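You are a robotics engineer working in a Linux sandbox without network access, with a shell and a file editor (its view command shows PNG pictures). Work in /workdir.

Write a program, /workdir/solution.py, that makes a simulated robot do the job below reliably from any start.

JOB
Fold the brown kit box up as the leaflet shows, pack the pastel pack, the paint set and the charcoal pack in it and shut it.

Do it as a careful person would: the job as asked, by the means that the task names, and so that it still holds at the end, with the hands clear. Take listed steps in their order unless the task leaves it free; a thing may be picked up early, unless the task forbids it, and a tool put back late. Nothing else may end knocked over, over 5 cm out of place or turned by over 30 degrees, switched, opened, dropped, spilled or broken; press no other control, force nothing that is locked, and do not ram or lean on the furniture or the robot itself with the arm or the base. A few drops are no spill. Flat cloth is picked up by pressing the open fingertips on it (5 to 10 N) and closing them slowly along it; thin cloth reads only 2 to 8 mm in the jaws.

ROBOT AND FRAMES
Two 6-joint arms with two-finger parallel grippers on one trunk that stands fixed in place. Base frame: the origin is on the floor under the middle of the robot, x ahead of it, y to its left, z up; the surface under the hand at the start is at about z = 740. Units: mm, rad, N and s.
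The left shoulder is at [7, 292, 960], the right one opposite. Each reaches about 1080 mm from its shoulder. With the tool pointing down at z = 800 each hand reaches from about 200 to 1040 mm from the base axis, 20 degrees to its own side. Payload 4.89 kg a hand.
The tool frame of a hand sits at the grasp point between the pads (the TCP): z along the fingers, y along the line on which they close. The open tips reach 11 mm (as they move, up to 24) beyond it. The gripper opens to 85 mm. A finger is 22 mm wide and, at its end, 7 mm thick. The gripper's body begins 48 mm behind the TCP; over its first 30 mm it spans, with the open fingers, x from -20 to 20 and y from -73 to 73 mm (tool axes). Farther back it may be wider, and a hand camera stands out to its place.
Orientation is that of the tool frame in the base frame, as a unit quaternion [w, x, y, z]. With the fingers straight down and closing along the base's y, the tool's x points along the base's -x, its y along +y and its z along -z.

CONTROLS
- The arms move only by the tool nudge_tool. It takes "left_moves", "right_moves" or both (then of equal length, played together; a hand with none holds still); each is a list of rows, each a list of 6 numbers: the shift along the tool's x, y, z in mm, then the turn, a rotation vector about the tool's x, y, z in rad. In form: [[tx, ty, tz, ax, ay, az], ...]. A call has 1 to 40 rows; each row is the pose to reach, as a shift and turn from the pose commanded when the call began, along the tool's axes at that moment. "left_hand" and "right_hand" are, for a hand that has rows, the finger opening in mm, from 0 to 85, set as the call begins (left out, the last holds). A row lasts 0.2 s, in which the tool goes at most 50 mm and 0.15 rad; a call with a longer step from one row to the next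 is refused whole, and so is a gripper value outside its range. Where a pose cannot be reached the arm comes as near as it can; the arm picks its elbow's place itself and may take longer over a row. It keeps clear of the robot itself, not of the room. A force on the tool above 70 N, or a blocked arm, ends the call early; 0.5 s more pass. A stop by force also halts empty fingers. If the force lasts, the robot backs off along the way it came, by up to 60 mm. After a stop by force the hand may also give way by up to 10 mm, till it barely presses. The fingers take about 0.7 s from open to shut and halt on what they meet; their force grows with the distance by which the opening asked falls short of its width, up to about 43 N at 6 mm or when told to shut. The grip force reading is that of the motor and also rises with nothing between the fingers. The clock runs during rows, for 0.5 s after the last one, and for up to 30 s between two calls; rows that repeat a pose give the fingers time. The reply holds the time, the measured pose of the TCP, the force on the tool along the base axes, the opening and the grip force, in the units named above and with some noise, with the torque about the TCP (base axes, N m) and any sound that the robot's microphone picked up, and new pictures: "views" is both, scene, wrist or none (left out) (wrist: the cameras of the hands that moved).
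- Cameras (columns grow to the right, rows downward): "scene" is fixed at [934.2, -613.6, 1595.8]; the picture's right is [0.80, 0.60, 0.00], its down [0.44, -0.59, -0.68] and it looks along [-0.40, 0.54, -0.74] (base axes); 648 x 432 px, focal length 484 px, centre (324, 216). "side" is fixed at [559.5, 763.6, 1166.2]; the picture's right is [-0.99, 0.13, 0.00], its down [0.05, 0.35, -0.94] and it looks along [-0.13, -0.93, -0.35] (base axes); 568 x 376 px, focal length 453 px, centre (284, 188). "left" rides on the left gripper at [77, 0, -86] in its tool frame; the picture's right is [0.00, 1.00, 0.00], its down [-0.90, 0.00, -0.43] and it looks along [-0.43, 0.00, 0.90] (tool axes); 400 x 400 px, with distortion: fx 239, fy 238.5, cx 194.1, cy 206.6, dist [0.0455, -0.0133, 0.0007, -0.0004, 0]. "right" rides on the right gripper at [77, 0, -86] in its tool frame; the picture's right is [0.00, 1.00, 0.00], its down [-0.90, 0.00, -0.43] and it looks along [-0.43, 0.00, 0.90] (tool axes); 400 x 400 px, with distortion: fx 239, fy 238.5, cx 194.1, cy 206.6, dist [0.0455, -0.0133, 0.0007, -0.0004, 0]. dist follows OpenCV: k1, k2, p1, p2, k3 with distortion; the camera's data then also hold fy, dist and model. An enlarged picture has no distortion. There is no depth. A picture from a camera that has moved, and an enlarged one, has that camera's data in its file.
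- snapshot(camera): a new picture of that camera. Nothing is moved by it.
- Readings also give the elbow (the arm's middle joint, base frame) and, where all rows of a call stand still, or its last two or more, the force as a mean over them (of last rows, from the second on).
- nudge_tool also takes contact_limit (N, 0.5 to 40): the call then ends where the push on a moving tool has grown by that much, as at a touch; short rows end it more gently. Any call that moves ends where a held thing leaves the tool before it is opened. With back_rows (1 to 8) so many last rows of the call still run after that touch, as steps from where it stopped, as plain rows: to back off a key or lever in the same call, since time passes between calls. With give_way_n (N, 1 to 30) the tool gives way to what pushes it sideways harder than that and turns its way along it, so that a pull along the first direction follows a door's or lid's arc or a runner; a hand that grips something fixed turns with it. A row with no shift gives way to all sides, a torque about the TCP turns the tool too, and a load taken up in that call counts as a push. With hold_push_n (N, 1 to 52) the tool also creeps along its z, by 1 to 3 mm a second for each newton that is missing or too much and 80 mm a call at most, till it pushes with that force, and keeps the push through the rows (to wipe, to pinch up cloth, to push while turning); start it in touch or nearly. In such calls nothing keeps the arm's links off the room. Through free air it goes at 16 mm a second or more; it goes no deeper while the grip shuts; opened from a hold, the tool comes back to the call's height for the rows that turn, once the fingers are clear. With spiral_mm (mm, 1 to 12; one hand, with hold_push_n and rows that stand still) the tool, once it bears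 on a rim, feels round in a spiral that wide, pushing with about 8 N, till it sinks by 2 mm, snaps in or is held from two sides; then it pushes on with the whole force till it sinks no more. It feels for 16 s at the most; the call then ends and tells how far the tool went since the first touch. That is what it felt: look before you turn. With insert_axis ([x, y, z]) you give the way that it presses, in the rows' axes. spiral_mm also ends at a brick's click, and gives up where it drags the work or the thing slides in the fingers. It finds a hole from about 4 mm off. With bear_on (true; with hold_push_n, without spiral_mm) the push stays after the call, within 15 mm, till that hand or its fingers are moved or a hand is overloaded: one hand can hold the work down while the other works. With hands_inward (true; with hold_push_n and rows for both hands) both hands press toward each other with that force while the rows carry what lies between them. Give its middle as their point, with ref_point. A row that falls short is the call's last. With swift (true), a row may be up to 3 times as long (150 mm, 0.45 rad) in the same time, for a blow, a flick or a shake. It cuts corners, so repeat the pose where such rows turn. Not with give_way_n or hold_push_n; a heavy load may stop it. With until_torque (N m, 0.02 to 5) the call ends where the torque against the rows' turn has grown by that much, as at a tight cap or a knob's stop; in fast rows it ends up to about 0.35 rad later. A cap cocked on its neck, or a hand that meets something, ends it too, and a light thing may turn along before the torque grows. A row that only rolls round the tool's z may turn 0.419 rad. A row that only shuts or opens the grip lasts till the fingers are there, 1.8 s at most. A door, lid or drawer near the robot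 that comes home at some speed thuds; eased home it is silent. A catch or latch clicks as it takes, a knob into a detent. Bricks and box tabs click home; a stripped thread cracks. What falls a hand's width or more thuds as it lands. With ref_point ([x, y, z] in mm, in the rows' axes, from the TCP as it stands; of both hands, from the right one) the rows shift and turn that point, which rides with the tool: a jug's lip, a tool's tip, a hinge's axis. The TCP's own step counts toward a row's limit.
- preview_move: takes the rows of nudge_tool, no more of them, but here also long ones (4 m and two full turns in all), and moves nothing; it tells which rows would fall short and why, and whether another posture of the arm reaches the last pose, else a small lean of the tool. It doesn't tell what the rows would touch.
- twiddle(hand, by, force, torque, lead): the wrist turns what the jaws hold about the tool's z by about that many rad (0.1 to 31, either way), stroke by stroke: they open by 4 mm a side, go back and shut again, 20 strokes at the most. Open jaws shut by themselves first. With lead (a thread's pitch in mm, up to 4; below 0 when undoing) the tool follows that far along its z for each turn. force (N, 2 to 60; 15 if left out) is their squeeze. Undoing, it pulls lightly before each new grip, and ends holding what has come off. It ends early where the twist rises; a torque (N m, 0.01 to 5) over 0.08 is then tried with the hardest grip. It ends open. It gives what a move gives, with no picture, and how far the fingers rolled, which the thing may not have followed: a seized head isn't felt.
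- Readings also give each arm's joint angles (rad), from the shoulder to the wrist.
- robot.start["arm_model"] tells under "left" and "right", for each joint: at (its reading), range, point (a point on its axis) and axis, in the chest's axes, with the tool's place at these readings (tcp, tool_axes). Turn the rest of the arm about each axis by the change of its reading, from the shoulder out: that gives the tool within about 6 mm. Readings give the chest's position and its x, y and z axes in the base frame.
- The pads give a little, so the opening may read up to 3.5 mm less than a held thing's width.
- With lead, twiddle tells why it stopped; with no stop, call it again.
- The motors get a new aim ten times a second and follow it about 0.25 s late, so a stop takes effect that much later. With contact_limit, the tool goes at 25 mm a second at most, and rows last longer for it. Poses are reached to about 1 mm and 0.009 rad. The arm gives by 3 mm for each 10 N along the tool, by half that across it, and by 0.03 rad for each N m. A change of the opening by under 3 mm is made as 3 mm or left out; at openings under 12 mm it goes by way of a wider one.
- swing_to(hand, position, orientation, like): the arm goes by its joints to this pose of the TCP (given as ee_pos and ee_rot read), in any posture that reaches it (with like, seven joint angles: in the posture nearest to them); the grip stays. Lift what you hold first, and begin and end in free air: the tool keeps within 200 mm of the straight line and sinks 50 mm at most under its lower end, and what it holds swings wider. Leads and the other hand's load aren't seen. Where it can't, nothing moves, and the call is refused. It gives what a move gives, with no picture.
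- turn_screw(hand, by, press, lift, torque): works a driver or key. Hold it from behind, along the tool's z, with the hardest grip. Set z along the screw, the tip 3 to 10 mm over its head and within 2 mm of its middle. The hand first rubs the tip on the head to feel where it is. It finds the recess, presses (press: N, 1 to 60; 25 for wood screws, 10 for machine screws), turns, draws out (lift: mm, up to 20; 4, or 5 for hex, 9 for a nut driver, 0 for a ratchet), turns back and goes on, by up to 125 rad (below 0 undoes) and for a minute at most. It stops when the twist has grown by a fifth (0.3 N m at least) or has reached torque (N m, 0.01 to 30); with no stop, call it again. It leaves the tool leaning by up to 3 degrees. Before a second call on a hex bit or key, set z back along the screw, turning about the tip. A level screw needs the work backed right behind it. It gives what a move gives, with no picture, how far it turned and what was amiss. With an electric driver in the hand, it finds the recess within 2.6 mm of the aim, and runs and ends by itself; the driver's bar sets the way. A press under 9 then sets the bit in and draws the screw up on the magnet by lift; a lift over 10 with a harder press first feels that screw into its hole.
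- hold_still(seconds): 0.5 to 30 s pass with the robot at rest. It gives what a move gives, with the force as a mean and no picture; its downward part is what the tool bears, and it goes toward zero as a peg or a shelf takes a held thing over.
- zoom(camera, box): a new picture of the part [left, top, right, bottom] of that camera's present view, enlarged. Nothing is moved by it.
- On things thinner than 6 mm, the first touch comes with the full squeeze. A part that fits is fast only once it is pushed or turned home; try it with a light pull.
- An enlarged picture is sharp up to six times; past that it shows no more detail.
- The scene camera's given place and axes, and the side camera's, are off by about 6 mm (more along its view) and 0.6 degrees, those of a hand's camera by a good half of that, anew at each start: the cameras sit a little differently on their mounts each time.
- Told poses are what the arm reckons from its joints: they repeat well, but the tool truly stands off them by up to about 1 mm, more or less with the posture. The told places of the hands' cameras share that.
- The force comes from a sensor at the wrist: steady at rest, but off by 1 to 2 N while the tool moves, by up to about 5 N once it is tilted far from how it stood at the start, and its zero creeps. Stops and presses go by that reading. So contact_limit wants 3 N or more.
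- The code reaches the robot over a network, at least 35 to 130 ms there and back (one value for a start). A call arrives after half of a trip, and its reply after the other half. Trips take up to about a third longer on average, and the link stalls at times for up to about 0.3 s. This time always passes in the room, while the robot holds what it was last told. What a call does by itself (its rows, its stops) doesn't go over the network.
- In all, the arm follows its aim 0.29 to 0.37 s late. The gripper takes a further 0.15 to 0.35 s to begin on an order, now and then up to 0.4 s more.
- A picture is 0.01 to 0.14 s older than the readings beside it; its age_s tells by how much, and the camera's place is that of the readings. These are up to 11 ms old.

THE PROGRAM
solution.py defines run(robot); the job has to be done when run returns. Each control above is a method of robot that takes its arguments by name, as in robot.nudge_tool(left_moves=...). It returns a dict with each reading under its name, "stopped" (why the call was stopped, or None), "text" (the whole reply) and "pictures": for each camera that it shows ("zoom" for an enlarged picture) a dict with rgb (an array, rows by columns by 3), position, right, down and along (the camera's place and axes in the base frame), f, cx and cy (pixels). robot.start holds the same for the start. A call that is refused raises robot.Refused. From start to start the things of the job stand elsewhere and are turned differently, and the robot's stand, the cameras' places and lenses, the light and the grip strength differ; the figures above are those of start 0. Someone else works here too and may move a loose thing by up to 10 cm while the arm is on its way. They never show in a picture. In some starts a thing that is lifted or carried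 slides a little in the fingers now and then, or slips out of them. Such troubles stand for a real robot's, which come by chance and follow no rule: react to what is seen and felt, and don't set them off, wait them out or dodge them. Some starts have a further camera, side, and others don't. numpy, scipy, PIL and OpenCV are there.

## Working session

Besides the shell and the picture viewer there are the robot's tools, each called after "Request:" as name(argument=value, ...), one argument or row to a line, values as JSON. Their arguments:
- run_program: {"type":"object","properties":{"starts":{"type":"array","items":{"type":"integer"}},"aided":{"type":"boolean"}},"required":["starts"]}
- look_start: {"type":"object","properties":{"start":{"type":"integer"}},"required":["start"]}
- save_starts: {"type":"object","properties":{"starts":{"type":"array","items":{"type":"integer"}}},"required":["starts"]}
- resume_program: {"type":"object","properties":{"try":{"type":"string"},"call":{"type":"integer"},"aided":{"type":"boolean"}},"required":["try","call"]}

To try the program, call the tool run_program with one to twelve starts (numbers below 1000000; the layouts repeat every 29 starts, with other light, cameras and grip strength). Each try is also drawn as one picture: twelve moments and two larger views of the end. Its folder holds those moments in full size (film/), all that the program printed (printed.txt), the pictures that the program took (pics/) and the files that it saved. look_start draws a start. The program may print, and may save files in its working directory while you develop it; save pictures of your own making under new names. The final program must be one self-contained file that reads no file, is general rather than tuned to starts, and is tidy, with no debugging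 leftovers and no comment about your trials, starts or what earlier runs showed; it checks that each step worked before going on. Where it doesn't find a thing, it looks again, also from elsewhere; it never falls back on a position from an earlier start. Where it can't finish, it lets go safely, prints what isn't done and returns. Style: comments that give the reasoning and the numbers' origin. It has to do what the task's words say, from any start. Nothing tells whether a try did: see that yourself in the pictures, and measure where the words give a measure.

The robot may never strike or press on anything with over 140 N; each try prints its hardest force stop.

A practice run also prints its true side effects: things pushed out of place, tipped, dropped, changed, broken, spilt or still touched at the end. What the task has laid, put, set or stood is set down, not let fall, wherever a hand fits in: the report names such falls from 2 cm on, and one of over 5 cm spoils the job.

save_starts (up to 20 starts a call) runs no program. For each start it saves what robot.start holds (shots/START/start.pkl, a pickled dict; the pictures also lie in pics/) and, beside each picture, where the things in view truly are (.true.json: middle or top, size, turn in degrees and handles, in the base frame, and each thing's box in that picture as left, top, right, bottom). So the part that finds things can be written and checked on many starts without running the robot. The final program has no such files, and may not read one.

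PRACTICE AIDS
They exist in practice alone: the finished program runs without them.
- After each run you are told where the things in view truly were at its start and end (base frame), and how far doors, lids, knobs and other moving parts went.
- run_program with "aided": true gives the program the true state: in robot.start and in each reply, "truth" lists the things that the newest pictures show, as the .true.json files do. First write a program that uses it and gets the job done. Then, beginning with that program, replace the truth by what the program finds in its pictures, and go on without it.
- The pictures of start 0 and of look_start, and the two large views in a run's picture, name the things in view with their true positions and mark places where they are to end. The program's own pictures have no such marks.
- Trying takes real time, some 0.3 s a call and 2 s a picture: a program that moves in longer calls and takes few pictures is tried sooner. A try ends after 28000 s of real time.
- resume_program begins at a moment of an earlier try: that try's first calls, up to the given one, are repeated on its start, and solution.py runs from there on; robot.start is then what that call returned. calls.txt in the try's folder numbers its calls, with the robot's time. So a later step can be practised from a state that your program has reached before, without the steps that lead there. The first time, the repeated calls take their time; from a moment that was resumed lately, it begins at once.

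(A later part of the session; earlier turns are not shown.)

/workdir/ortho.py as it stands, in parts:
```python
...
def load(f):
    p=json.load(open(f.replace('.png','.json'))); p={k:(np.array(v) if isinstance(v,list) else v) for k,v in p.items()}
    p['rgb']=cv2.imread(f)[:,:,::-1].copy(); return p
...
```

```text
truly, at the start (base frame, mm): brown kit box middle [368.0, 31.0, 741.0], turned -117.0 degrees; pastel pack middle [330.0, 262.0, 749.0], turned -66.0 degrees; brown kit box inside top [369.0, 31.0, 742.0], turned -117.0 degrees; paint set middle [306.0, -250.0, 748.0], turned 94.0 degrees; charcoal pack middle [445.0, -254.0, 748.0], turned -41.0 degrees; brown kit box right lid wing middle [485.0, -142.0, 741.0], turned to 0.0 degrees (shut 90.0, open 0.0); brown kit box lid flap middle [603.0, -86.0, 741.0], turned to -0.0 degrees (shut 90.0, open 0.0); brown kit box lid middle [528.0, -49.0, 741.0], turned to -0.0 degrees (shut 90.0, open 0.0); brown kit box left back ear middle [500.0, 91.0, 741.0], turned to 0.0 degrees (shut 90.0, open 0.0); brown kit box right back ear middle [399.0, -110.0, 741.0], turned to 0.0 degrees (shut 90.0, open 0.0); brown kit box left side middle [419.0, 132.0, 741.0], turned to -0.0 degrees (shut 90.0, open 0.0); brown kit box left lid wing middle [577.0, 41.0, 741.0], turned to 0.0 degrees (shut 90.0, open 0.0); leaflet middle [806.0, -60.0, 873.0], turned -82.0 degrees; brown kit box back wall middle [450.0, -10.0, 741.0], turned to -0.0 degrees (shut 90.0, open 0.0); brown kit box left front ear middle [337.0, 173.0, 741.0], turned to -0.0 degrees (shut 90.0, open 0.0); brown kit box right side middle [318.0, -69.0, 741.0], turned to -0.0 degrees (shut 90.0, open 0.0)
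truly, at the end (base frame, mm): brown kit box middle [342.0, 54.0, 741.0], turned -116.0 degrees; pastel pack middle [363.0, 93.0, 751.0], turned -27.0 degrees; brown kit box inside top [343.0, 53.0, 742.0], turned -116.0 degrees; paint set middle [325.0, 13.0, 750.0], turned -27.0 degrees; charcoal pack middle [344.0, 53.0, 750.0], turned 153.0 degrees; brown kit box left side middle [380.0, 131.0, 768.0], turned to 89.3 degrees (shut 90.0, open 0.0); brown kit box left lid wing middle [380.0, 125.0, 774.0], turned to 96.1 degrees (shut 90.0, open 0.0); brown kit box right back ear middle [372.0, -26.0, 768.0], turned to 89.5 degrees (shut 90.0, open 0.0); brown kit box left front ear middle [311.0, 133.0, 768.0], turned to 89.6 degrees (shut 90.0, open 0.0); brown kit box right lid wing middle [308.0, -19.0, 774.0], turned to 95.4 degrees (shut 90.0, open 0.0); brown kit box right side middle [303.0, -23.0, 768.0], turned to 89.3 degrees (shut 90.0, open 0.0); brown kit box back wall middle [401.0, 25.0, 768.0], turned to 87.8 degrees (shut 90.0, open 0.0); brown kit box left back ear middle [424.0, 78.0, 768.0], turned to 89.5 degrees (shut 90.0, open 0.0); brown kit box wall top middle [286.0, 82.0, 794.0], turned to 87.4 degrees (shut 90.0, open 0.0); brown kit box lid middle [347.0, 51.0, 794.0], turned to 92.5 degrees (shut 90.0, open 0.0); brown kit box lid flap middle [291.0, 79.0, 771.0], turned to 86.1 degrees (shut 90.0, open 0.0)
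truly, parts that move: brown kit box right lid wing turns from 90 (shut) to 0 (open) degrees: 0 at the start, 0 to 163.4 on the way, 95.4 at the end; brown kit box lid flap turns from 90 (shut) to 0 (open) degrees: -0 at the start, -0 to 112.2 on the way, 86.1 at the end; brown kit box lid turns from 90 (shut) to 0 (open) degrees: -0 at the start, -0 to 92.5 on the way, 92.5 at the end; brown kit box left back ear turns from 90 (shut) to 0 (open) degrees: 0 at the start, -10.8 to 144.3 on the way, 89.5 at the end; brown kit box right back ear turns from 90 (shut) to 0 (open) degrees: 0 at the start, -9.1 to 144.8 on the way, 89.5 at the end; brown kit box left side turns from 90 (shut) to 0 (open) degrees: -0 at the start, -0 to 143 on the way, 89.3 at the end; brown kit box left lid wing turns from 90 (shut) to 0 (open) degrees: 0 at the start, 0 to 164.4 on the way, 96.1 at the end; brown kit box back wall turns from 90 (shut) to 0 (open) degrees: -0 at the start, -1 to 90.5 on the way, 87.8 at the end
The box is folded, packed and shut.

start 115: the program ran to its end; ended at 1272 s after 661 calls; force stops 0; side effects: none; picture: runs/059_start115/film.png
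truly, at the start (base frame, mm): brown kit box middle [506.0, -55.0, 741.0], turned -123.0 degrees; pastel pack middle [414.0, 146.0, 750.0], turned -114.0 degrees; brown kit box inside top [507.0, -56.0, 742.0], turned -123.0 degrees; paint set middle [425.0, -317.0, 748.0], turned -93.0 degrees; charcoal pack middle [514.0, -396.0, 748.0], turned 179.0 degrees; brown kit box left front ear middle [489.0, 89.0, 741.0], turned to -0.0 degrees (shut 90.0, open 0.0); brown kit box left side middle [566.0, 40.0, 741.0], turned to 0.0 degrees (shut 90.0, open 0.0); brown kit box right lid wing middle [604.0, -240.0, 741.0], turned to 0.0 degrees (shut 90.0, open 0.0); brown kit box left back ear middle [642.0, -9.0, 741.0], turned to 0.0 degrees (shut 90.0, open 0.0); brown kit box right back ear middle [521.0, -198.0, 741.0], turned to -0.0 degrees (shut 90.0, open 0.0); brown kit box front wall middle [429.0, -6.0, 741.0], turned to -0.0 degrees (shut 90.0, open 0.0); brown kit box wall top middle [404.0, 10.0, 741.0], turned to 0.0 degrees (shut 90.0, open 0.0); brown kit box inner wall middle [381.0, 25.0, 741.0], turned to 0.0 degrees (shut 90.0, open 0.0); brown kit box back wall middle [582.0, -104.0, 741.0], turned to -0.0 degrees (shut 90.0, open 0.0); brown kit box lid flap middle [726.0, -196.0, 741.0], turned to -0.0 degrees (shut 90.0, open 0.0); brown kit box lid middle [656.0, -151.0, 741.0], turned to 0.0 degrees (shut 90.0, open 0.0)
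truly, at the end (base frame, mm): brown kit box middle [477.0, -32.0, 741.0], turned -122.0 degrees; pastel pack middle [502.0, 5.0, 751.0], turned -33.0 degrees; brown kit box inside top [478.0, -32.0, 742.0], turned -122.0 degrees; paint set middle [457.0, -71.0, 750.0], turned 149.0 degrees; charcoal pack middle [480.0, -32.0, 750.0], turned 147.0 degrees; brown kit box left front ear middle [455.0, 50.0, 768.0], turned to 89.6 degrees (shut 90.0, open 0.0); brown kit box right lid wing middle [437.0, -101.0, 774.0], turned to 96.8 degrees (shut 90.0, open 0.0); brown kit box right side middle [432.0, -105.0, 768.0], turned to 89.3 degrees (shut 90.0, open 0.0); brown kit box right back ear middle [499.0, -114.0, 768.0], turned to 89.5 degrees (shut 90.0, open 0.0); brown kit box left lid wing middle [522.0, 35.0, 774.0], turned to 96.7 degrees (shut 90.0, open 0.0); brown kit box left side middle [523.0, 42.0, 768.0], turned to 89.3 degrees (shut 90.0, open 0.0); brown kit box wall top middle [424.0, 1.0, 794.0], turned to 84.9 degrees (shut 90.0, open 0.0); brown kit box front wall middle [422.0, 3.0, 768.0], turned to 89.5 degrees (shut 90.0, open 0.0); brown kit box lid flap middle [429.0, -2.0, 771.0], turned to 86.3 degrees (shut 90.0, open 0.0); brown kit box inner wall middle [426.0, 0.0, 768.0], turned to 95.5 degrees (shut 90.0, open 0.0); brown kit box lid middle [482.0, -35.0, 794.0], turned to 92.3 degrees (shut 90.0, open 0.0)
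truly, parts that move: brown kit box left front ear turns from 90 (shut) to 0 (open) degrees: -0 at the start, -11 to 145.1 on the way, 89.6 at the end; brown kit box left side turns from 90 (shut) to 0 (open) degrees: 0 at the start, 0 to 143.1 on the way, 89.3 at the end; brown kit box right lid wing turns from 90 (shut) to 0 (open) degrees: 0 at the start, 0 to 164.9 on the way, 96.8 at the end; brown kit box left back ear turns from 90 (shut) to 0 (open) degrees: 0 at the start, -11 to 145.7 on the way, 89.5 at the end; brown kit box right back ear turns from 90 (shut) to 0 (open) degrees: -0 at the start, -8.8 to 146.3 on the way, 89.5 at the end; brown kit box front wall turns from 90 (shut) to 0 (open) degrees: -0 at the start, -0 to 90.5 on the way, 89.5 at the end; brown kit box wall top turns from 90 (shut) to 0 (open) degrees: 0 at the start, 0 to 88.7 on the way, 84.9 at the end; brown kit box inner wall turns from 90 (shut) to 0 (open) degrees: 0 at the start, 0 to 156 on the way, 95.5 at the end
folding the left side: a pack had to be moved aside
The box is folded, packed and shut.
```

View /workdir/runs/059_start105/film.png

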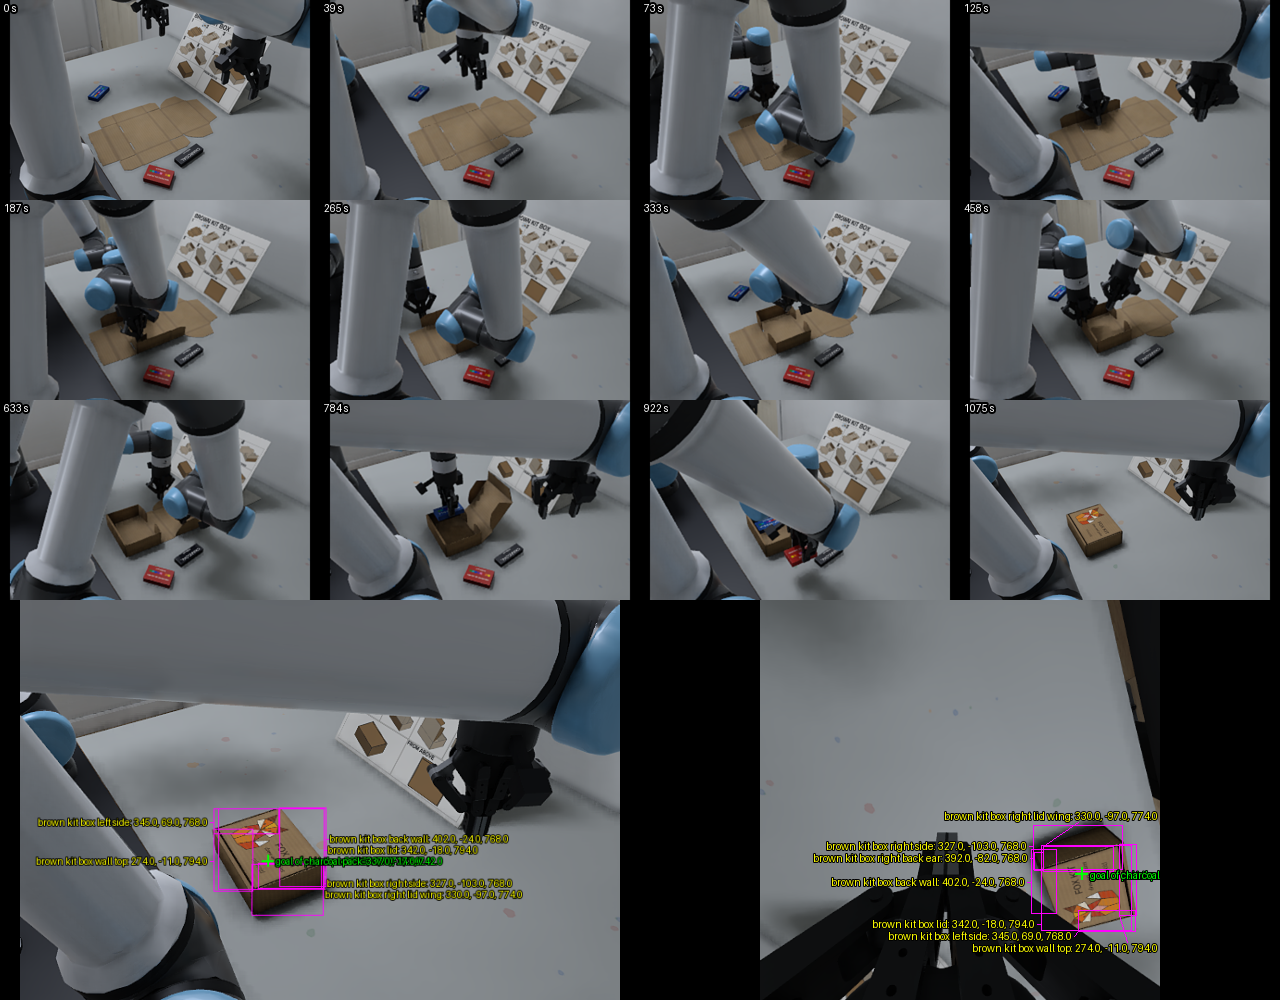

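View /workdir/runs/059_start91/film.png

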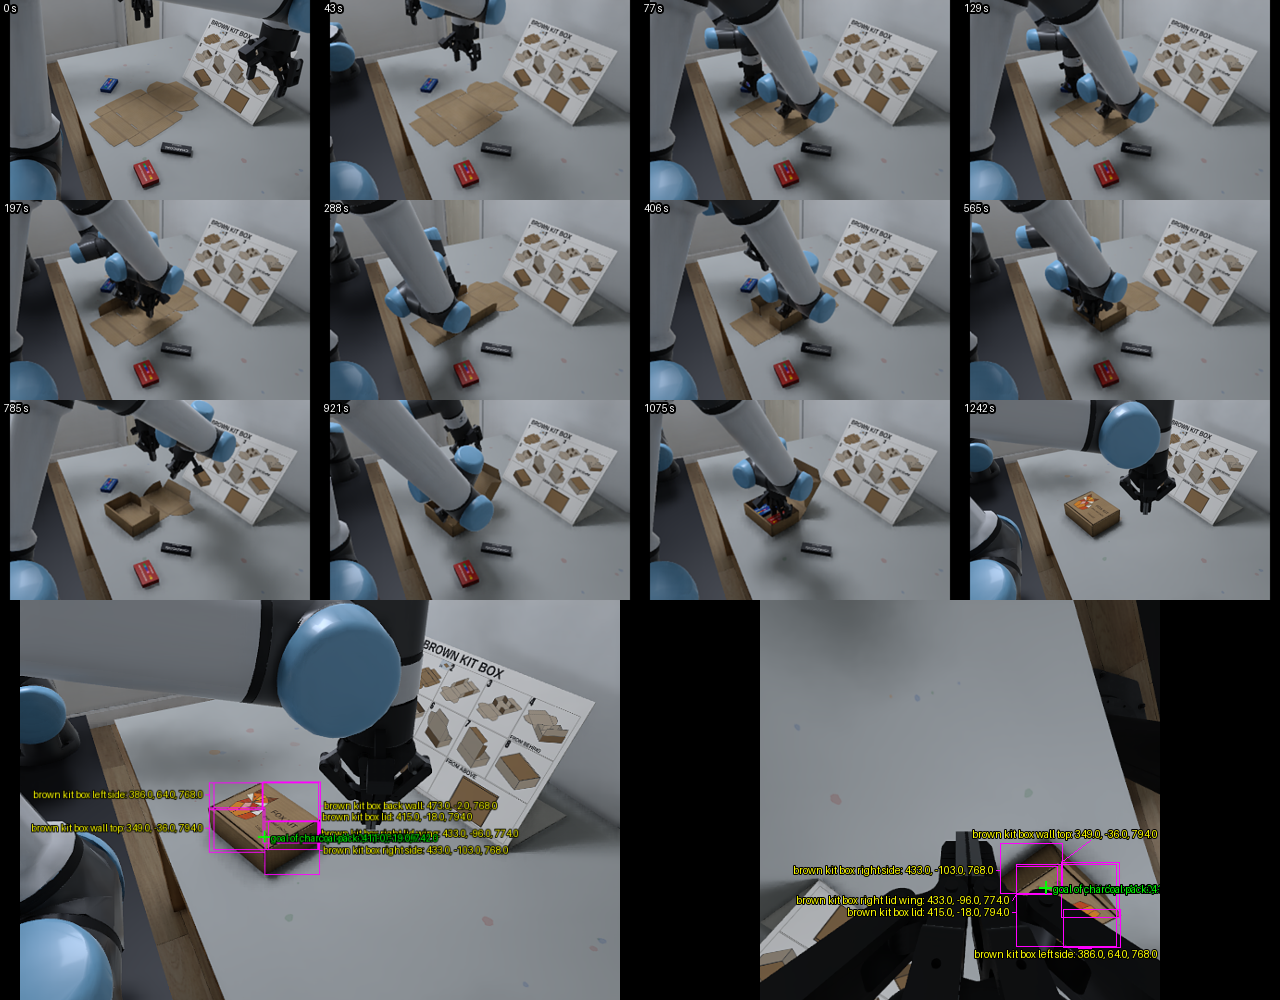

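```bash
cd /workdir; cmp solution.py final_059.py && echo same; for r in 88 93 95 105 91; do echo == $r; ls runs/059_start$r | tr '\n' ' '; ls runs/059_start$r/pics | grep -c png; done
```

```text
same
== 88
calls.txt film film.png pics printed.txt solution.py 78
== 93
calls.txt film film.png pics printed.txt solution.py 71
== 95
calls.txt film film.png pics printed.txt solution.py 72
== 105
calls.txt film film.png pics printed.txt solution.py 77
== 91
calls.txt film film.png pics printed.txt solution.py 75
```

```bash
cd /workdir && python3 - <<'E'
import glob,re,json,numpy as np
from PIL import Image,ImageDraw
rows=[]
for r in (88,93,95):
    d=f'runs/059_start{r}'; fs=sorted(glob.glob(d+'/pics/*.png'),key=lambda f:int(re.findall(r'/(\d+)_',f)[-1]))
    info=[(f,json.load(open(f[:-4]+'.json'))) for f in fs]
    low=[(i,f,np.round(j['position'])) for i,(f,j) in enumerate(info) if j['position'][2]<925 and j['along'][2]<-0.85]
    print(r,[(i,f.split('/')[-1],p.tolist()) for i,f,p in low])
E
```

```text
88 [(22, '114_right.png', [375.0, -180.0, 888.0]), (54, '502_left.png', [265.0, 49.0, 925.0])]
93 []
95 []
```

```bash
cd /workdir && python3 - <<'E'
import glob,re,json,numpy as np
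from PIL import Image,ImageDraw
rows=[]
for r in (88,93,95):
    d=f'runs/059_start{r}'; fs=sorted(glob.glob(d+'/pics/*.png'),key=lambda f:int(re.findall(r'/(\d+)_',f)[-1]))
    info=[(f,json.load(open(f[:-4]+'.json'))) for f in fs]
    print(r,[(f.split('/')[-1][:-4].replace('_right','r').replace('_left','l'),int(j['position'][2])) for f,j in info[-27:]])
E
```

```text
88 [('486l', 1097), ('490l', 993), ('493l', 925), ('502l', 924), ('511l', 1097), ('516r', 1100), ('520r', 997), ('524r', 1137), ('527r', 926), ('536l', 1146), ('541r', 1147), ('546r', 1099), ('549r', 996), ('557r', 1136), ('560r', 925), ('569r', 925), ('578r', 1100), ('581r', 1099), ('584r', 996), ('589r', 1136), ('592r', 927), ('601r', 927), ('612l', 1097), ('615l', 1116), ('620r', 1119), ('647l', 1115), ('652r', 1117)]
93 [('446r', 1117), ('451l', 1098), ('454l', 992), ('457l', 925), ('466l', 1144), ('472r', 1146), ('477l', 1096), ('480l', 996), ('484l', 1134), ('487l', 926), ('496l', 925), ('506l', 1096), ('511r', 1099), ('514r', 996), ('517r', 926), ('526r', 925), ('536r', 1099), ('539r', 1099), ('542r', 994), ('549r', 1135), ('555r', 927), ('564r', 927), ('576l', 1096), ('579l', 1116), ('584r', 1118), ('610l', 1115), ('616r', 1118)]
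95 [('531l', 1115), ('537r', 1118), ('542l', 1096), ('545l', 993), ('548l', 925), ('557l', 925), ('566l', 1097), ('571r', 1098), ('575r', 994), ('578r', 926), ('587l', 1145), ('592r', 1147), ('597r', 1099), ('600r', 997), ('607r', 1135), ('611r', 927), ('620r', 926), ('629r', 1100), ('632r', 1099), ('635r', 995), ('638r', 928), ('647r', 926), ('659l', 1097), ('662l', 1115), ('667r', 1118), ('693l', 1116), ('698r', 1118)]
```

```bash
cd /workdir && python3 - <<'E'
from PIL import Image,ImageDraw
S={88:['520_right','527_right','549_right','557_right'],93:['454_left','457_left','480_left','484_left'],95:['575_right','578_right','600_right','607_right']}
W=Image.new('RGB',(1200,900))
for i,(r,fs) in enumerate(S.items()):
    for k,f in enumerate(fs):
        im=Image.open(f'runs/059_start{r}/pics/{f}.png').convert('RGB').resize((300,300)); ImageDraw.Draw(im).text((4,4),f'{r} {f}',fill='yellow'); W.paste(im,(300*k,300*i))
W.save('v/miss.png')
E
```

```text
(no output)
```

View /workdir/v/miss.png

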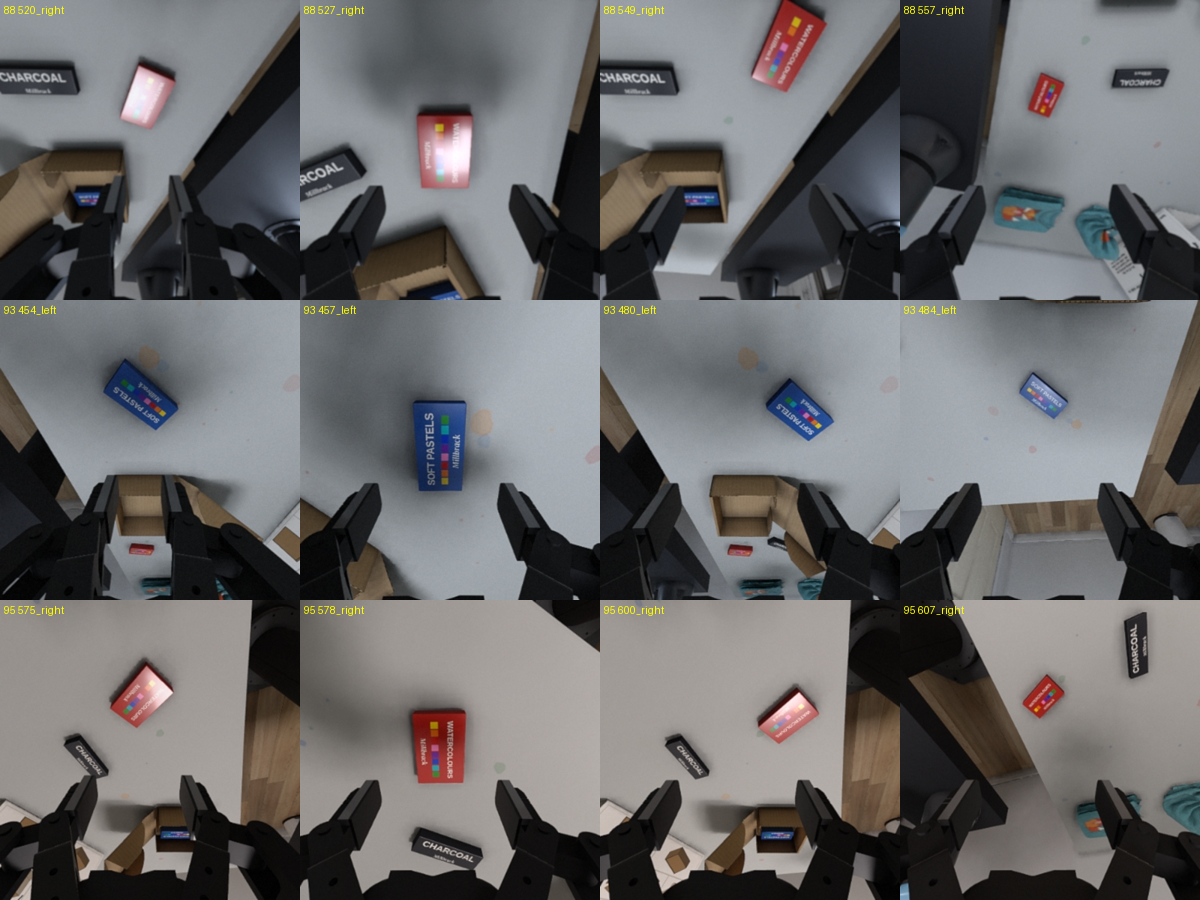

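Request:
run_program(
  starts=[119,94,96,127,100,102,104,139,112,113],
)

```text
start 119: the program ran to its end; ended at 1288 s after 621 calls; force stops 0; side effects: none; picture: runs/060_start119/film.png
truly, at the start (base frame, mm): brown kit box middle [423.0, 3.0, 741.0], turned -59.0 degrees; pastel pack middle [391.0, 242.0, 749.0], turned 38.0 degrees; brown kit box inside top [424.0, 3.0, 742.0], turned -59.0 degrees; paint set middle [381.0, -342.0, 748.0], turned -18.0 degrees; charcoal pack middle [496.0, -312.0, 748.0], turned -30.0 degrees; brown kit box lid middle [576.0, 95.0, 741.0], turned to -0.0 degrees (shut 90.0, open 0.0); brown kit box left lid wing middle [526.0, 184.0, 741.0], turned to 0.0 degrees (shut 90.0, open 0.0); brown kit box back wall middle [501.0, 50.0, 741.0], turned to -0.0 degrees (shut 90.0, open 0.0); brown kit box lid flap middle [647.0, 138.0, 741.0], turned to -0.0 degrees (shut 90.0, open 0.0); brown kit box left back ear middle [442.0, 145.0, 741.0], turned to 0.0 degrees (shut 90.0, open 0.0); brown kit box right lid wing middle [631.0, 8.0, 741.0], turned to 0.0 degrees (shut 90.0, open 0.0); brown kit box right back ear middle [558.0, -47.0, 741.0], turned to 0.0 degrees (shut 90.0, open 0.0); brown kit box left side middle [365.0, 99.0, 741.0], turned to -0.0 degrees (shut 90.0, open 0.0); brown kit box right side middle [481.0, -94.0, 741.0], turned to -0.0 degrees (shut 90.0, open 0.0); brown kit box front wall middle [344.0, -44.0, 741.0], turned to -0.0 degrees (shut 90.0, open 0.0); brown kit box left front ear middle [286.0, 52.0, 741.0], turned to -0.0 degrees (shut 90.0, open 0.0)
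truly, at the end (base frame, mm): brown kit box middle [397.0, -20.0, 741.0], turned -59.0 degrees; pastel pack middle [375.0, 19.0, 751.0], turned -149.0 degrees; brown kit box inside top [398.0, -20.0, 742.0], turned -59.0 degrees; paint set middle [423.0, -56.0, 750.0], turned 32.0 degrees; charcoal pack middle [399.0, -19.0, 750.0], turned -150.0 degrees; brown kit box left back ear middle [421.0, 62.0, 768.0], turned to 89.5 degrees (shut 90.0, open 0.0); brown kit box right front ear middle [372.0, -101.0, 768.0], turned to 89.6 degrees (shut 90.0, open 0.0); brown kit box right lid wing middle [440.0, -88.0, 774.0], turned to 95.4 degrees (shut 90.0, open 0.0); brown kit box right side middle [441.0, -94.0, 768.0], turned to 89.3 degrees (shut 90.0, open 0.0); brown kit box left lid wing middle [357.0, 50.0, 774.0], turned to 96.4 degrees (shut 90.0, open 0.0); brown kit box left side middle [352.0, 54.0, 768.0], turned to 89.3 degrees (shut 90.0, open 0.0); brown kit box wall top middle [343.0, -52.0, 794.0], turned to 84.6 degrees (shut 90.0, open 0.0); brown kit box back wall middle [453.0, 13.0, 768.0], turned to 87.8 degrees (shut 90.0, open 0.0); brown kit box lid middle [401.0, -17.0, 794.0], turned to 92.4 degrees (shut 90.0, open 0.0); brown kit box lid flap middle [348.0, -49.0, 771.0], turned to 86.2 degrees (shut 90.0, open 0.0); brown kit box front wall middle [341.0, -53.0, 768.0], turned to 89.5 degrees (shut 90.0, open 0.0)
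truly, parts that move: brown kit box lid turns from 90 (shut) to 0 (open) degrees: -0 at the start, -0.2 to 92.4 on the way, 92.4 at the end; brown kit box left lid wing turns from 90 (shut) to 0 (open) degrees: 0 at the start, 0 to 164.4 on the way, 96.4 at the end; brown kit box back wall turns from 90 (shut) to 0 (open) degrees: -0 at the start, -1.3 to 90.5 on the way, 87.8 at the end; brown kit box lid flap turns from 90 (shut) to 0 (open) degrees: -0 at the start, -0 to 115.7 on the way, 86.2 at the end; brown kit box left back ear turns from 90 (shut) to 0 (open) degrees: 0 at the start, -14.4 to 145.9 on the way, 89.5 at the end; brown kit box right lid wing turns from 90 (shut) to 0 (open) degrees: 0 at the start, 0 to 162.6 on the way, 95.4 at the end; brown kit box right back ear turns from 90 (shut) to 0 (open) degrees: 0 at the start, -8 to 145.9 on the way, 89.5 at the end; brown kit box left side turns from 90 (shut) to 0 (open) degrees: -0 at the start, -0 to 144.8 on the way, 89.3 at the end
The box is folded, packed and shut.

start 94: the program ran to its end; ended at 1050 s after 532 calls; force stops 0; side effects: none; picture: runs/060_start94/film.png
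truly, at the start (base frame, mm): brown kit box middle [423.0, -64.0, 741.0], turned -82.0 degrees; pastel pack middle [395.0, 267.0, 749.0], turned 74.0 degrees; brown kit box inside top [424.0, -63.0, 742.0], turned -82.0 degrees; paint set middle [402.0, -282.0, 748.0], turned 29.0 degrees; charcoal pack middle [514.0, -307.0, 748.0], turned -107.0 degrees; brown kit box left lid wing middle [589.0, 63.0, 741.0], turned to 0.0 degrees (shut 90.0, open 0.0); brown kit box lid flap middle [683.0, -27.0, 741.0], turned to -0.0 degrees (shut 90.0, open 0.0); brown kit box lid middle [600.0, -39.0, 741.0], turned to 0.0 degrees (shut 90.0, open 0.0); brown kit box left back ear middle [497.0, 60.0, 741.0], turned to 0.0 degrees (shut 90.0, open 0.0); leaflet middle [855.0, -75.0, 873.0], turned -83.0 degrees; brown kit box back wall middle [513.0, -51.0, 741.0], turned to -0.0 degrees (shut 90.0, open 0.0); brown kit box right lid wing middle [618.0, -140.0, 741.0], turned to 0.0 degrees (shut 90.0, open 0.0); brown kit box left side middle [408.0, 48.0, 741.0], turned to -0.0 degrees (shut 90.0, open 0.0); brown kit box right back ear middle [528.0, -162.0, 741.0], turned to 0.0 degrees (shut 90.0, open 0.0); brown kit box right side middle [439.0, -175.0, 741.0], turned to -0.0 degrees (shut 90.0, open 0.0); brown kit box right front ear middle [348.0, -187.0, 741.0], turned to -0.0 degrees (shut 90.0, open 0.0)
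truly, at the end (base frame, mm): brown kit box middle [389.0, -71.0, 741.0], turned -83.0 degrees; pastel pack middle [387.0, -24.0, 751.0], turned -173.0 degrees; brown kit box inside top [390.0, -71.0, 742.0], turned -83.0 degrees; paint set middle [398.0, -114.0, 750.0], turned 7.0 degrees; charcoal pack middle [392.0, -70.0, 750.0], turned -173.0 degrees; brown kit box right lid wing middle [401.0, -151.0, 774.0], turned to 95.9 degrees (shut 90.0, open 0.0); brown kit box right side middle [399.0, -157.0, 768.0], turned to 89.3 degrees (shut 90.0, open 0.0); brown kit box left lid wing middle [381.0, 9.0, 774.0], turned to 97.0 degrees (shut 90.0, open 0.0); brown kit box left side middle [378.0, 15.0, 768.0], turned to 89.3 degrees (shut 90.0, open 0.0); brown kit box left back ear middle [443.0, -6.0, 768.0], turned to 89.5 degrees (shut 90.0, open 0.0); brown kit box right back ear middle [458.0, -121.0, 768.0], turned to 89.5 degrees (shut 90.0, open 0.0); brown kit box right front ear middle [334.0, -135.0, 768.0], turned to 89.6 degrees (shut 90.0, open 0.0); brown kit box left front ear middle [319.0, -22.0, 768.0], turned to 89.6 degrees (shut 90.0, open 0.0); brown kit box lid middle [394.0, -70.0, 794.0], turned to 92.4 degrees (shut 90.0, open 0.0); brown kit box wall top middle [326.0, -79.0, 794.0], turned to 84.6 degrees (shut 90.0, open 0.0); brown kit box back wall middle [454.0, -63.0, 768.0], turned to 87.8 degrees (shut 90.0, open 0.0)
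truly, parts that move: brown kit box left lid wing turns from 90 (shut) to 0 (open) degrees: 0 at the start, 0 to 165.2 on the way, 97 at the end; brown kit box lid flap turns from 90 (shut) to 0 (open) degrees: -0 at the start, -0 to 114.2 on the way, 86.2 at the end; brown kit box lid turns from 90 (shut) to 0 (open) degrees: 0 at the start, 0 to 92.4 on the way, 92.4 at the end; brown kit box left back ear turns from 90 (shut) to 0 (open) degrees: 0 at the start, -11.1 to 144.9 on the way, 89.5 at the end; brown kit box back wall turns from 90 (shut) to 0 (open) degrees: -0 at the start, -1 to 87.8 on the way, 87.8 at the end; brown kit box right lid wing turns from 90 (shut) to 0 (open) degrees: 0 at the start, 0 to 163.6 on the way, 95.9 at the end; brown kit box left side turns from 90 (shut) to 0 (open) degrees: -0 at the start, -0 to 143.2 on the way, 89.3 at the end; brown kit box right back ear turns from 90 (shut) to 0 (open) degrees: 0 at the start, -10.1 to 146.6 on the way, 89.5 at the end
The box is folded, packed and shut.

start 96: the program ran to its end; ended at 1040 s after 546 calls; force stops 0; side effects: none; picture: runs/060_start96/film.png
truly, at the start (base frame, mm): brown kit box middle [388.0, 44.0, 741.0], turned -100.0 degrees; pastel pack middle [330.0, 255.0, 749.0], turned -49.0 degrees; brown kit box inside top [389.0, 44.0, 742.0], turned -100.0 degrees; paint set middle [360.0, -229.0, 748.0], turned -100.0 degrees; charcoal pack middle [426.0, -314.0, 748.0], turned -175.0 degrees; brown kit box left lid wing middle [585.0, 113.0, 741.0], turned to 0.0 degrees (shut 90.0, open 0.0); brown kit box left back ear middle [497.0, 139.0, 741.0], turned to 0.0 degrees (shut 90.0, open 0.0); brown kit box lid middle [564.0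, 13.0, 741.0], turned to 0.0 degrees (shut 90.0, open 0.0); brown kit box back wall middle [477.0, 28.0, 741.0], turned to -0.0 degrees (shut 90.0, open 0.0); brown kit box left side middle [408.0, 155.0, 741.0], turned to -0.0 degrees (shut 90.0, open 0.0); brown kit box lid flap middle [646.0, -2.0, 741.0], turned to -0.0 degrees (shut 90.0, open 0.0); leaflet middle [794.0, -97.0, 873.0], turned -107.0 degrees; brown kit box right lid wing middle [549.0, -89.0, 741.0], turned to 0.0 degrees (shut 90.0, open 0.0); brown kit box right back ear middle [457.0, -82.0, 741.0], turned to 0.0 degrees (shut 90.0, open 0.0); brown kit box left front ear middle [317.0, 171.0, 741.0], turned to -0.0 degrees (shut 90.0, open 0.0); brown kit box front wall middle [298.0, 60.0, 741.0], turned to -0.0 degrees (shut 90.0, open 0.0)
truly, at the end (base frame, mm): brown kit box middle [355.0, 52.0, 741.0], turned -100.0 degrees; pastel pack middle [364.0, 95.0, 751.0], turned -11.0 degrees; brown kit box inside top [356.0, 52.0, 742.0], turned -100.0 degrees; paint set middle [351.0, 8.0, 750.0], turned 172.0 degrees; charcoal pack middle [358.0, 52.0, 750.0], turned 170.0 degrees; brown kit box left lid wing middle [371.0, 131.0, 774.0], turned to 95.5 degrees (shut 90.0, open 0.0); brown kit box left side middle [369.0, 137.0, 768.0], turned to 89.3 degrees (shut 90.0, open 0.0); brown kit box right lid wing middle [343.0, -27.0, 774.0], turned to 96.3 degrees (shut 90.0, open 0.0); brown kit box right side middle [340.0, -33.0, 768.0], turned to 89.3 degrees (shut 90.0, open 0.0); brown kit box right back ear middle [406.0, -16.0, 768.0], turned to 89.5 degrees (shut 90.0, open 0.0); brown kit box left back ear middle [426.0, 99.0, 768.0], turned to 89.5 degrees (shut 90.0, open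 0.0); brown kit box left front ear middle [303.0, 119.0, 768.0], turned to 89.6 degrees (shut 90.0, open 0.0); brown kit box lid middle [360.0, 51.0, 794.0], turned to 92.5 degrees (shut 90.0, open 0.0); brown kit box back wall middle [419.0, 41.0, 768.0], turned to 87.8 degrees (shut 90.0, open 0.0); brown kit box right front ear middle [283.0, 6.0, 768.0], turned to 89.6 degrees (shut 90.0, open 0.0); brown kit box wall top middle [293.0, 63.0, 794.0], turned to 87.0 degrees (shut 90.0, open 0.0)
truly, parts that move: brown kit box left lid wing turns from 90 (shut) to 0 (open) degrees: 0 at the start, 0 to 163.7 on the way, 95.5 at the end; brown kit box left back ear turns from 90 (shut) to 0 (open) degrees: 0 at the start, -10.8 to 145.9 on the way, 89.5 at the end; brown kit box lid turns from 90 (shut) to 0 (open) degrees: 0 at the start, -0.1 to 92.5 on the way, 92.5 at the end; brown kit box back wall turns from 90 (shut) to 0 (open) degrees: -0 at the start, -1.2 to 90.5 on the way, 87.8 at the end; brown kit box left side turns from 90 (shut) to 0 (open) degrees: -0 at the start, -0 to 143 on the way, 89.3 at the end; brown kit box lid flap turns from 90 (shut) to 0 (open) degrees: -0 at the start, -0 to 112.6 on the way, 86.1 at the end; brown kit box right lid wing turns from 90 (shut) to 0 (open) degrees: 0 at the start, 0 to 165.1 on the way, 96.3 at the end; brown kit box right back ear turns from 90 (shut) to 0 (open) degrees: 0 at the start, -9.9 to 144 on the way, 89.5 at the end
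packing the paint set: the paint set slipped out of the fingers
The box is folded, packed and shut.

start 127: the program ran to its end; ended at 1492 s after 732 calls; force stops 0; side effects: none; picture: runs/060_start127/film.png
truly, at the start (base frame, mm): brown kit box middle [522.0, -60.0, 741.0], turned -69.0 degrees; pastel pack middle [484.0, 126.0, 749.0], turned 15.0 degrees; brown kit box inside top [523.0, -60.0, 742.0], turned -69.0 degrees; paint set middle [482.0, -331.0, 748.0], turned -92.0 degrees; charcoal pack middle [588.0, -390.0, 748.0], turned 169.0 degrees; brown kit box left back ear middle [565.0, 77.0, 741.0], turned to 0.0 degrees (shut 90.0, open 0.0); brown kit box left side middle [481.0, 45.0, 741.0], turned to -0.0 degrees (shut 90.0, open 0.0); brown kit box left lid wing middle [654.0, 101.0, 741.0], turned to 0.0 degrees (shut 90.0, open 0.0); brown kit box back wall middle [607.0, -27.0, 741.0], turned to -0.0 degrees (shut 90.0, open 0.0); brown kit box right front ear middle [477.0, -198.0, 741.0], turned to -0.0 degrees (shut 90.0, open 0.0); brown kit box right side middle [563.0, -165.0, 741.0], turned to -0.0 degrees (shut 90.0, open 0.0); brown kit box lid middle [688.0, 5.0, 741.0], turned to -0.0 degrees (shut 90.0, open 0.0); brown kit box left front ear middle [396.0, 11.0, 741.0], turned to -0.0 degrees (shut 90.0, open 0.0); brown kit box front wall middle [437.0, -93.0, 741.0], turned to -0.0 degrees (shut 90.0, open 0.0); brown kit box right back ear middle [647.0, -132.0, 741.0], turned to 0.0 degrees (shut 90.0, open 0.0); brown kit box lid flap middle [766.0, 35.0, 741.0], turned to -0.0 degrees (shut 90.0, open 0.0)
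truly, at the end (base frame, mm): brown kit box middle [490.0, -76.0, 741.0], turned -70.0 degrees; pastel pack middle [477.0, -32.0, 751.0], turned 19.0 degrees; brown kit box inside top [491.0, -75.0, 742.0], turned -70.0 degrees; paint set middle [508.0, -115.0, 750.0], turned -160.0 degrees; charcoal pack middle [493.0, -73.0, 750.0], turned -159.0 degrees; brown kit box left lid wing middle [464.0, 1.0, 774.0], turned to 95.2 degrees (shut 90.0, open 0.0); brown kit box left side middle [460.0, 5.0, 768.0], turned to 89.3 degrees (shut 90.0, open 0.0); brown kit box right front ear middle [451.0, -151.0, 768.0], turned to 89.6 degrees (shut 90.0, open 0.0); brown kit box right side middle [520.0, -157.0, 768.0], turned to 89.3 degrees (shut 90.0, open 0.0); brown kit box right lid wing middle [520.0, -150.0, 774.0], turned to 96.0 degrees (shut 90.0, open 0.0); brown kit box left back ear middle [529.0, 0.0, 768.0], turned to 89.5 degrees (shut 90.0, open 0.0); brown kit box wall top middle [431.0, -97.0, 794.0], turned to 84.5 degrees (shut 90.0, open 0.0); brown kit box left front ear middle [412.0, -44.0, 768.0], turned to 89.6 degrees (shut 90.0, open 0.0); brown kit box lid flap middle [437.0, -95.0, 771.0], turned to 86.2 degrees (shut 90.0, open 0.0); brown kit box front wall middle [429.0, -98.0, 768.0], turned to 89.6 degrees (shut 90.0, open 0.0); brown kit box inner wall middle [434.0, -97.0, 768.0], turned to 96.0 degrees (shut 90.0, open 0.0)
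truly, parts that move: brown kit box left back ear turns from 90 (shut) to 0 (open) degrees: 0 at the start, -11.1 to 147.1 on the way, 89.5 at the end; brown kit box left side turns from 90 (shut) to 0 (open) degrees: -0 at the start, -0 to 143.2 on the way, 89.3 at the end; brown kit box left lid wing turns from 90 (shut) to 0 (open) degrees: 0 at the start, 0 to 162.9 on the way, 95.2 at the end; brown kit box back wall turns from 90 (shut) to 0 (open) degrees: -0 at the start, -0.1 to 90.5 on the way, 87.8 at the end; brown kit box right front ear turns from 90 (shut) to 0 (open) degrees: -0 at the start, -12 to 144.9 on the way, 89.6 at the end; brown kit box right side turns from 90 (shut) to 0 (open) degrees: -0 at the start, -0 to 143.6 on the way, 89.3 at the end; brown kit box lid turns from 90 (shut) to 0 (open) degrees: -0 at the start, -0 to 92.4 on the way, 92.4 at the end; brown kit box left front ear turns from 90 (shut) to 0 (open) degrees: -0 at the start, -11.2 to 147.5 on the way, 89.6 at the end
folding the left side: a pack had to be moved aside
The box is folded, packed and shut.

start 100: the program ran to its end; ended at 1118 s after 579 calls; force stops 0; side effects: none; picture: runs/060_start100/film.png
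truly, at the start (base frame, mm): brown kit box middle [417.0, 43.0, 741.0], turned -77.0 degrees; pastel pack middle [352.0, 214.0, 750.0], turned 111.0 degrees; brown kit box inside top [418.0, 43.0, 742.0], turned -77.0 degrees; paint set middle [294.0, -228.0, 748.0], turned -92.0 degrees; charcoal pack middle [460.0, -276.0, 748.0], turned -4.0 degrees; brown kit box left back ear middle [480.0, 173.0, 741.0], turned to 0.0 degrees (shut 90.0, open 0.0); brown kit box left lid wing middle [572.0, 183.0, 741.0], turned to 0.0 degrees (shut 90.0, open 0.0); brown kit box lid middle [591.0, 83.0, 741.0], turned to 0.0 degrees (shut 90.0, open 0.0); brown kit box left side middle [392.0, 153.0, 741.0], turned to -0.1 degrees (shut 90.0, open 0.0); brown kit box back wall middle [505.0, 63.0, 741.0], turned to -0.0 degrees (shut 90.0, open 0.0); brown kit box lid flap middle [672.0, 101.0, 741.0], turned to 0.0 degrees (shut 90.0, open 0.0); brown kit box left front ear middle [303.0, 132.0, 741.0], turned to 0.0 degrees (shut 90.0, open 0.0); brown kit box right lid wing middle [617.0, -17.0, 741.0], turned to 0.0 degrees (shut 90.0, open 0.0); brown kit box right back ear middle [530.0, -46.0, 741.0], turned to 0.0 degrees (shut 90.0, open 0.0); brown kit box front wall middle [328.0, 23.0, 741.0], turned to -0.0 degrees (shut 90.0, open 0.0); brown kit box right side middle [441.0, -67.0, 741.0], turned to 0.0 degrees (shut 90.0, open 0.0)
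truly, at the end (base frame, mm): brown kit box middle [386.0, 34.0, 741.0], turned -77.0 degrees; pastel pack middle [378.0, 78.0, 751.0], turned -168.0 degrees; brown kit box inside top [387.0, 34.0, 742.0], turned -77.0 degrees; paint set middle [398.0, -8.0, 750.0], turned -167.0 degrees; charcoal pack middle [387.0, 36.0, 750.0], turned 13.0 degrees; brown kit box right lid wing middle [406.0, -44.0, 774.0], turned to 96.0 degrees (shut 90.0, open 0.0); brown kit box right side middle [405.0, -50.0, 768.0], turned to 89.3 degrees (shut 90.0, open 0.0); brown kit box left lid wing middle [371.0, 113.0, 774.0], turned to 96.2 degrees (shut 90.0, open 0.0); brown kit box left side middle [367.0, 118.0, 768.0], turned to 89.3 degrees (shut 90.0, open 0.0); brown kit box left back ear middle [434.0, 104.0, 768.0], turned to 89.5 degrees (shut 90.0, open 0.0); brown kit box right front ear middle [338.0, -35.0, 768.0], turned to 89.6 degrees (shut 90.0, open 0.0); brown kit box right back ear middle [460.0, -9.0, 768.0], turned to 89.5 degrees (shut 90.0, open 0.0); brown kit box left front ear middle [313.0, 76.0, 768.0], turned to 89.6 degrees (shut 90.0, open 0.0); brown kit box lid middle [392.0, 35.0, 794.0], turned to 92.4 degrees (shut 90.0, open 0.0); brown kit box wall top middle [325.0, 20.0, 794.0], turned to 85.3 degrees (shut 90.0, open 0.0); brown kit box back wall middle [450.0, 48.0, 768.0], turned to 87.8 degrees (shut 90.0, open 0.0)
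truly, parts that move: brown kit box left back ear turns from 90 (shut) to 0 (open) degrees: 0 at the start, -13 to 145.4 on the way, 89.5 at the end; brown kit box left lid wing turns from 90 (shut) to 0 (open) degrees: 0 at the start, 0 to 164.3 on the way, 96.2 at the end; brown kit box lid turns from 90 (shut) to 0 (open) degrees: 0 at the start, 0 to 92.4 on the way, 92.4 at the end; brown kit box left side turns from 90 (shut) to 0 (open) degrees: -0.1 at the start, -0.1 to 144.1 on the way, 89.3 at the end; brown kit box back wall turns from 90 (shut) to 0 (open) degrees: -0 at the start, -0.2 to 90.5 on the way, 87.8 at the end; brown kit box lid flap turns from 90 (shut) to 0 (open) degrees: 0 at the start, 0 to 114.9 on the way, 86.2 at the end; brown kit box left front ear turns from 90 (shut) to 0 (open) degrees: 0 at the start, -13 to 146.2 on the way, 89.6 at the end; brown kit box right lid wing turns from 90 (shut) to 0 (open) degrees: 0 at the start, 0 to 164 on the way, 96 at the end
folding the left side: a pack had to be moved aside
The box is folded, packed and shut.

start 102: the program ran to its end; ended at 1074 s after 539 calls; force stops 0; side effects: none; picture: runs/060_start102/film.png
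truly, at the start (base frame, mm): brown kit box middle [497.0, -56.0, 741.0], turned -52.0 degrees; pastel pack middle [442.0, 223.0, 749.0], turned 116.0 degrees; brown kit box inside top [498.0, -55.0, 742.0], turned -52.0 degrees; paint set middle [399.0, -283.0, 748.0], turned 137.0 degrees; charcoal pack middle [528.0, -357.0, 748.0], turned -12.0 degrees; brown kit box left lid wing middle [576.0, 138.0, 741.0], turned to 0.0 degrees (shut 90.0, open 0.0); brown kit box left back ear middle [498.0, 89.0, 741.0], turned to 0.0 degrees (shut 90.0, open 0.0); brown kit box back wall middle [568.0, 1.0, 741.0], turned to -0.0 degrees (shut 90.0, open 0.0); brown kit box lid middle [637.0, 55.0, 741.0], turned to -0.0 degrees (shut 90.0, open 0.0); brown kit box left side middle [427.0, 33.0, 741.0], turned to -0.0 degrees (shut 90.0, open 0.0); brown kit box lid flap middle [703.0, 107.0, 741.0], turned to -0.0 degrees (shut 90.0, open 0.0); brown kit box right lid wing middle [703.0, -23.0, 741.0], turned to 0.0 degrees (shut 90.0, open 0.0); brown kit box right back ear middle [638.0, -87.0, 741.0], turned to 0.0 degrees (shut 90.0, open 0.0); brown kit box left front ear middle [356.0, -24.0, 741.0], turned to -0.0 degrees (shut 90.0, open 0.0); brown kit box right side middle [567.0, -144.0, 741.0], turned to -0.0 degrees (shut 90.0, open 0.0); brown kit box front wall middle [425.0, -112.0, 741.0], turned to -0.0 degrees (shut 90.0, open 0.0)
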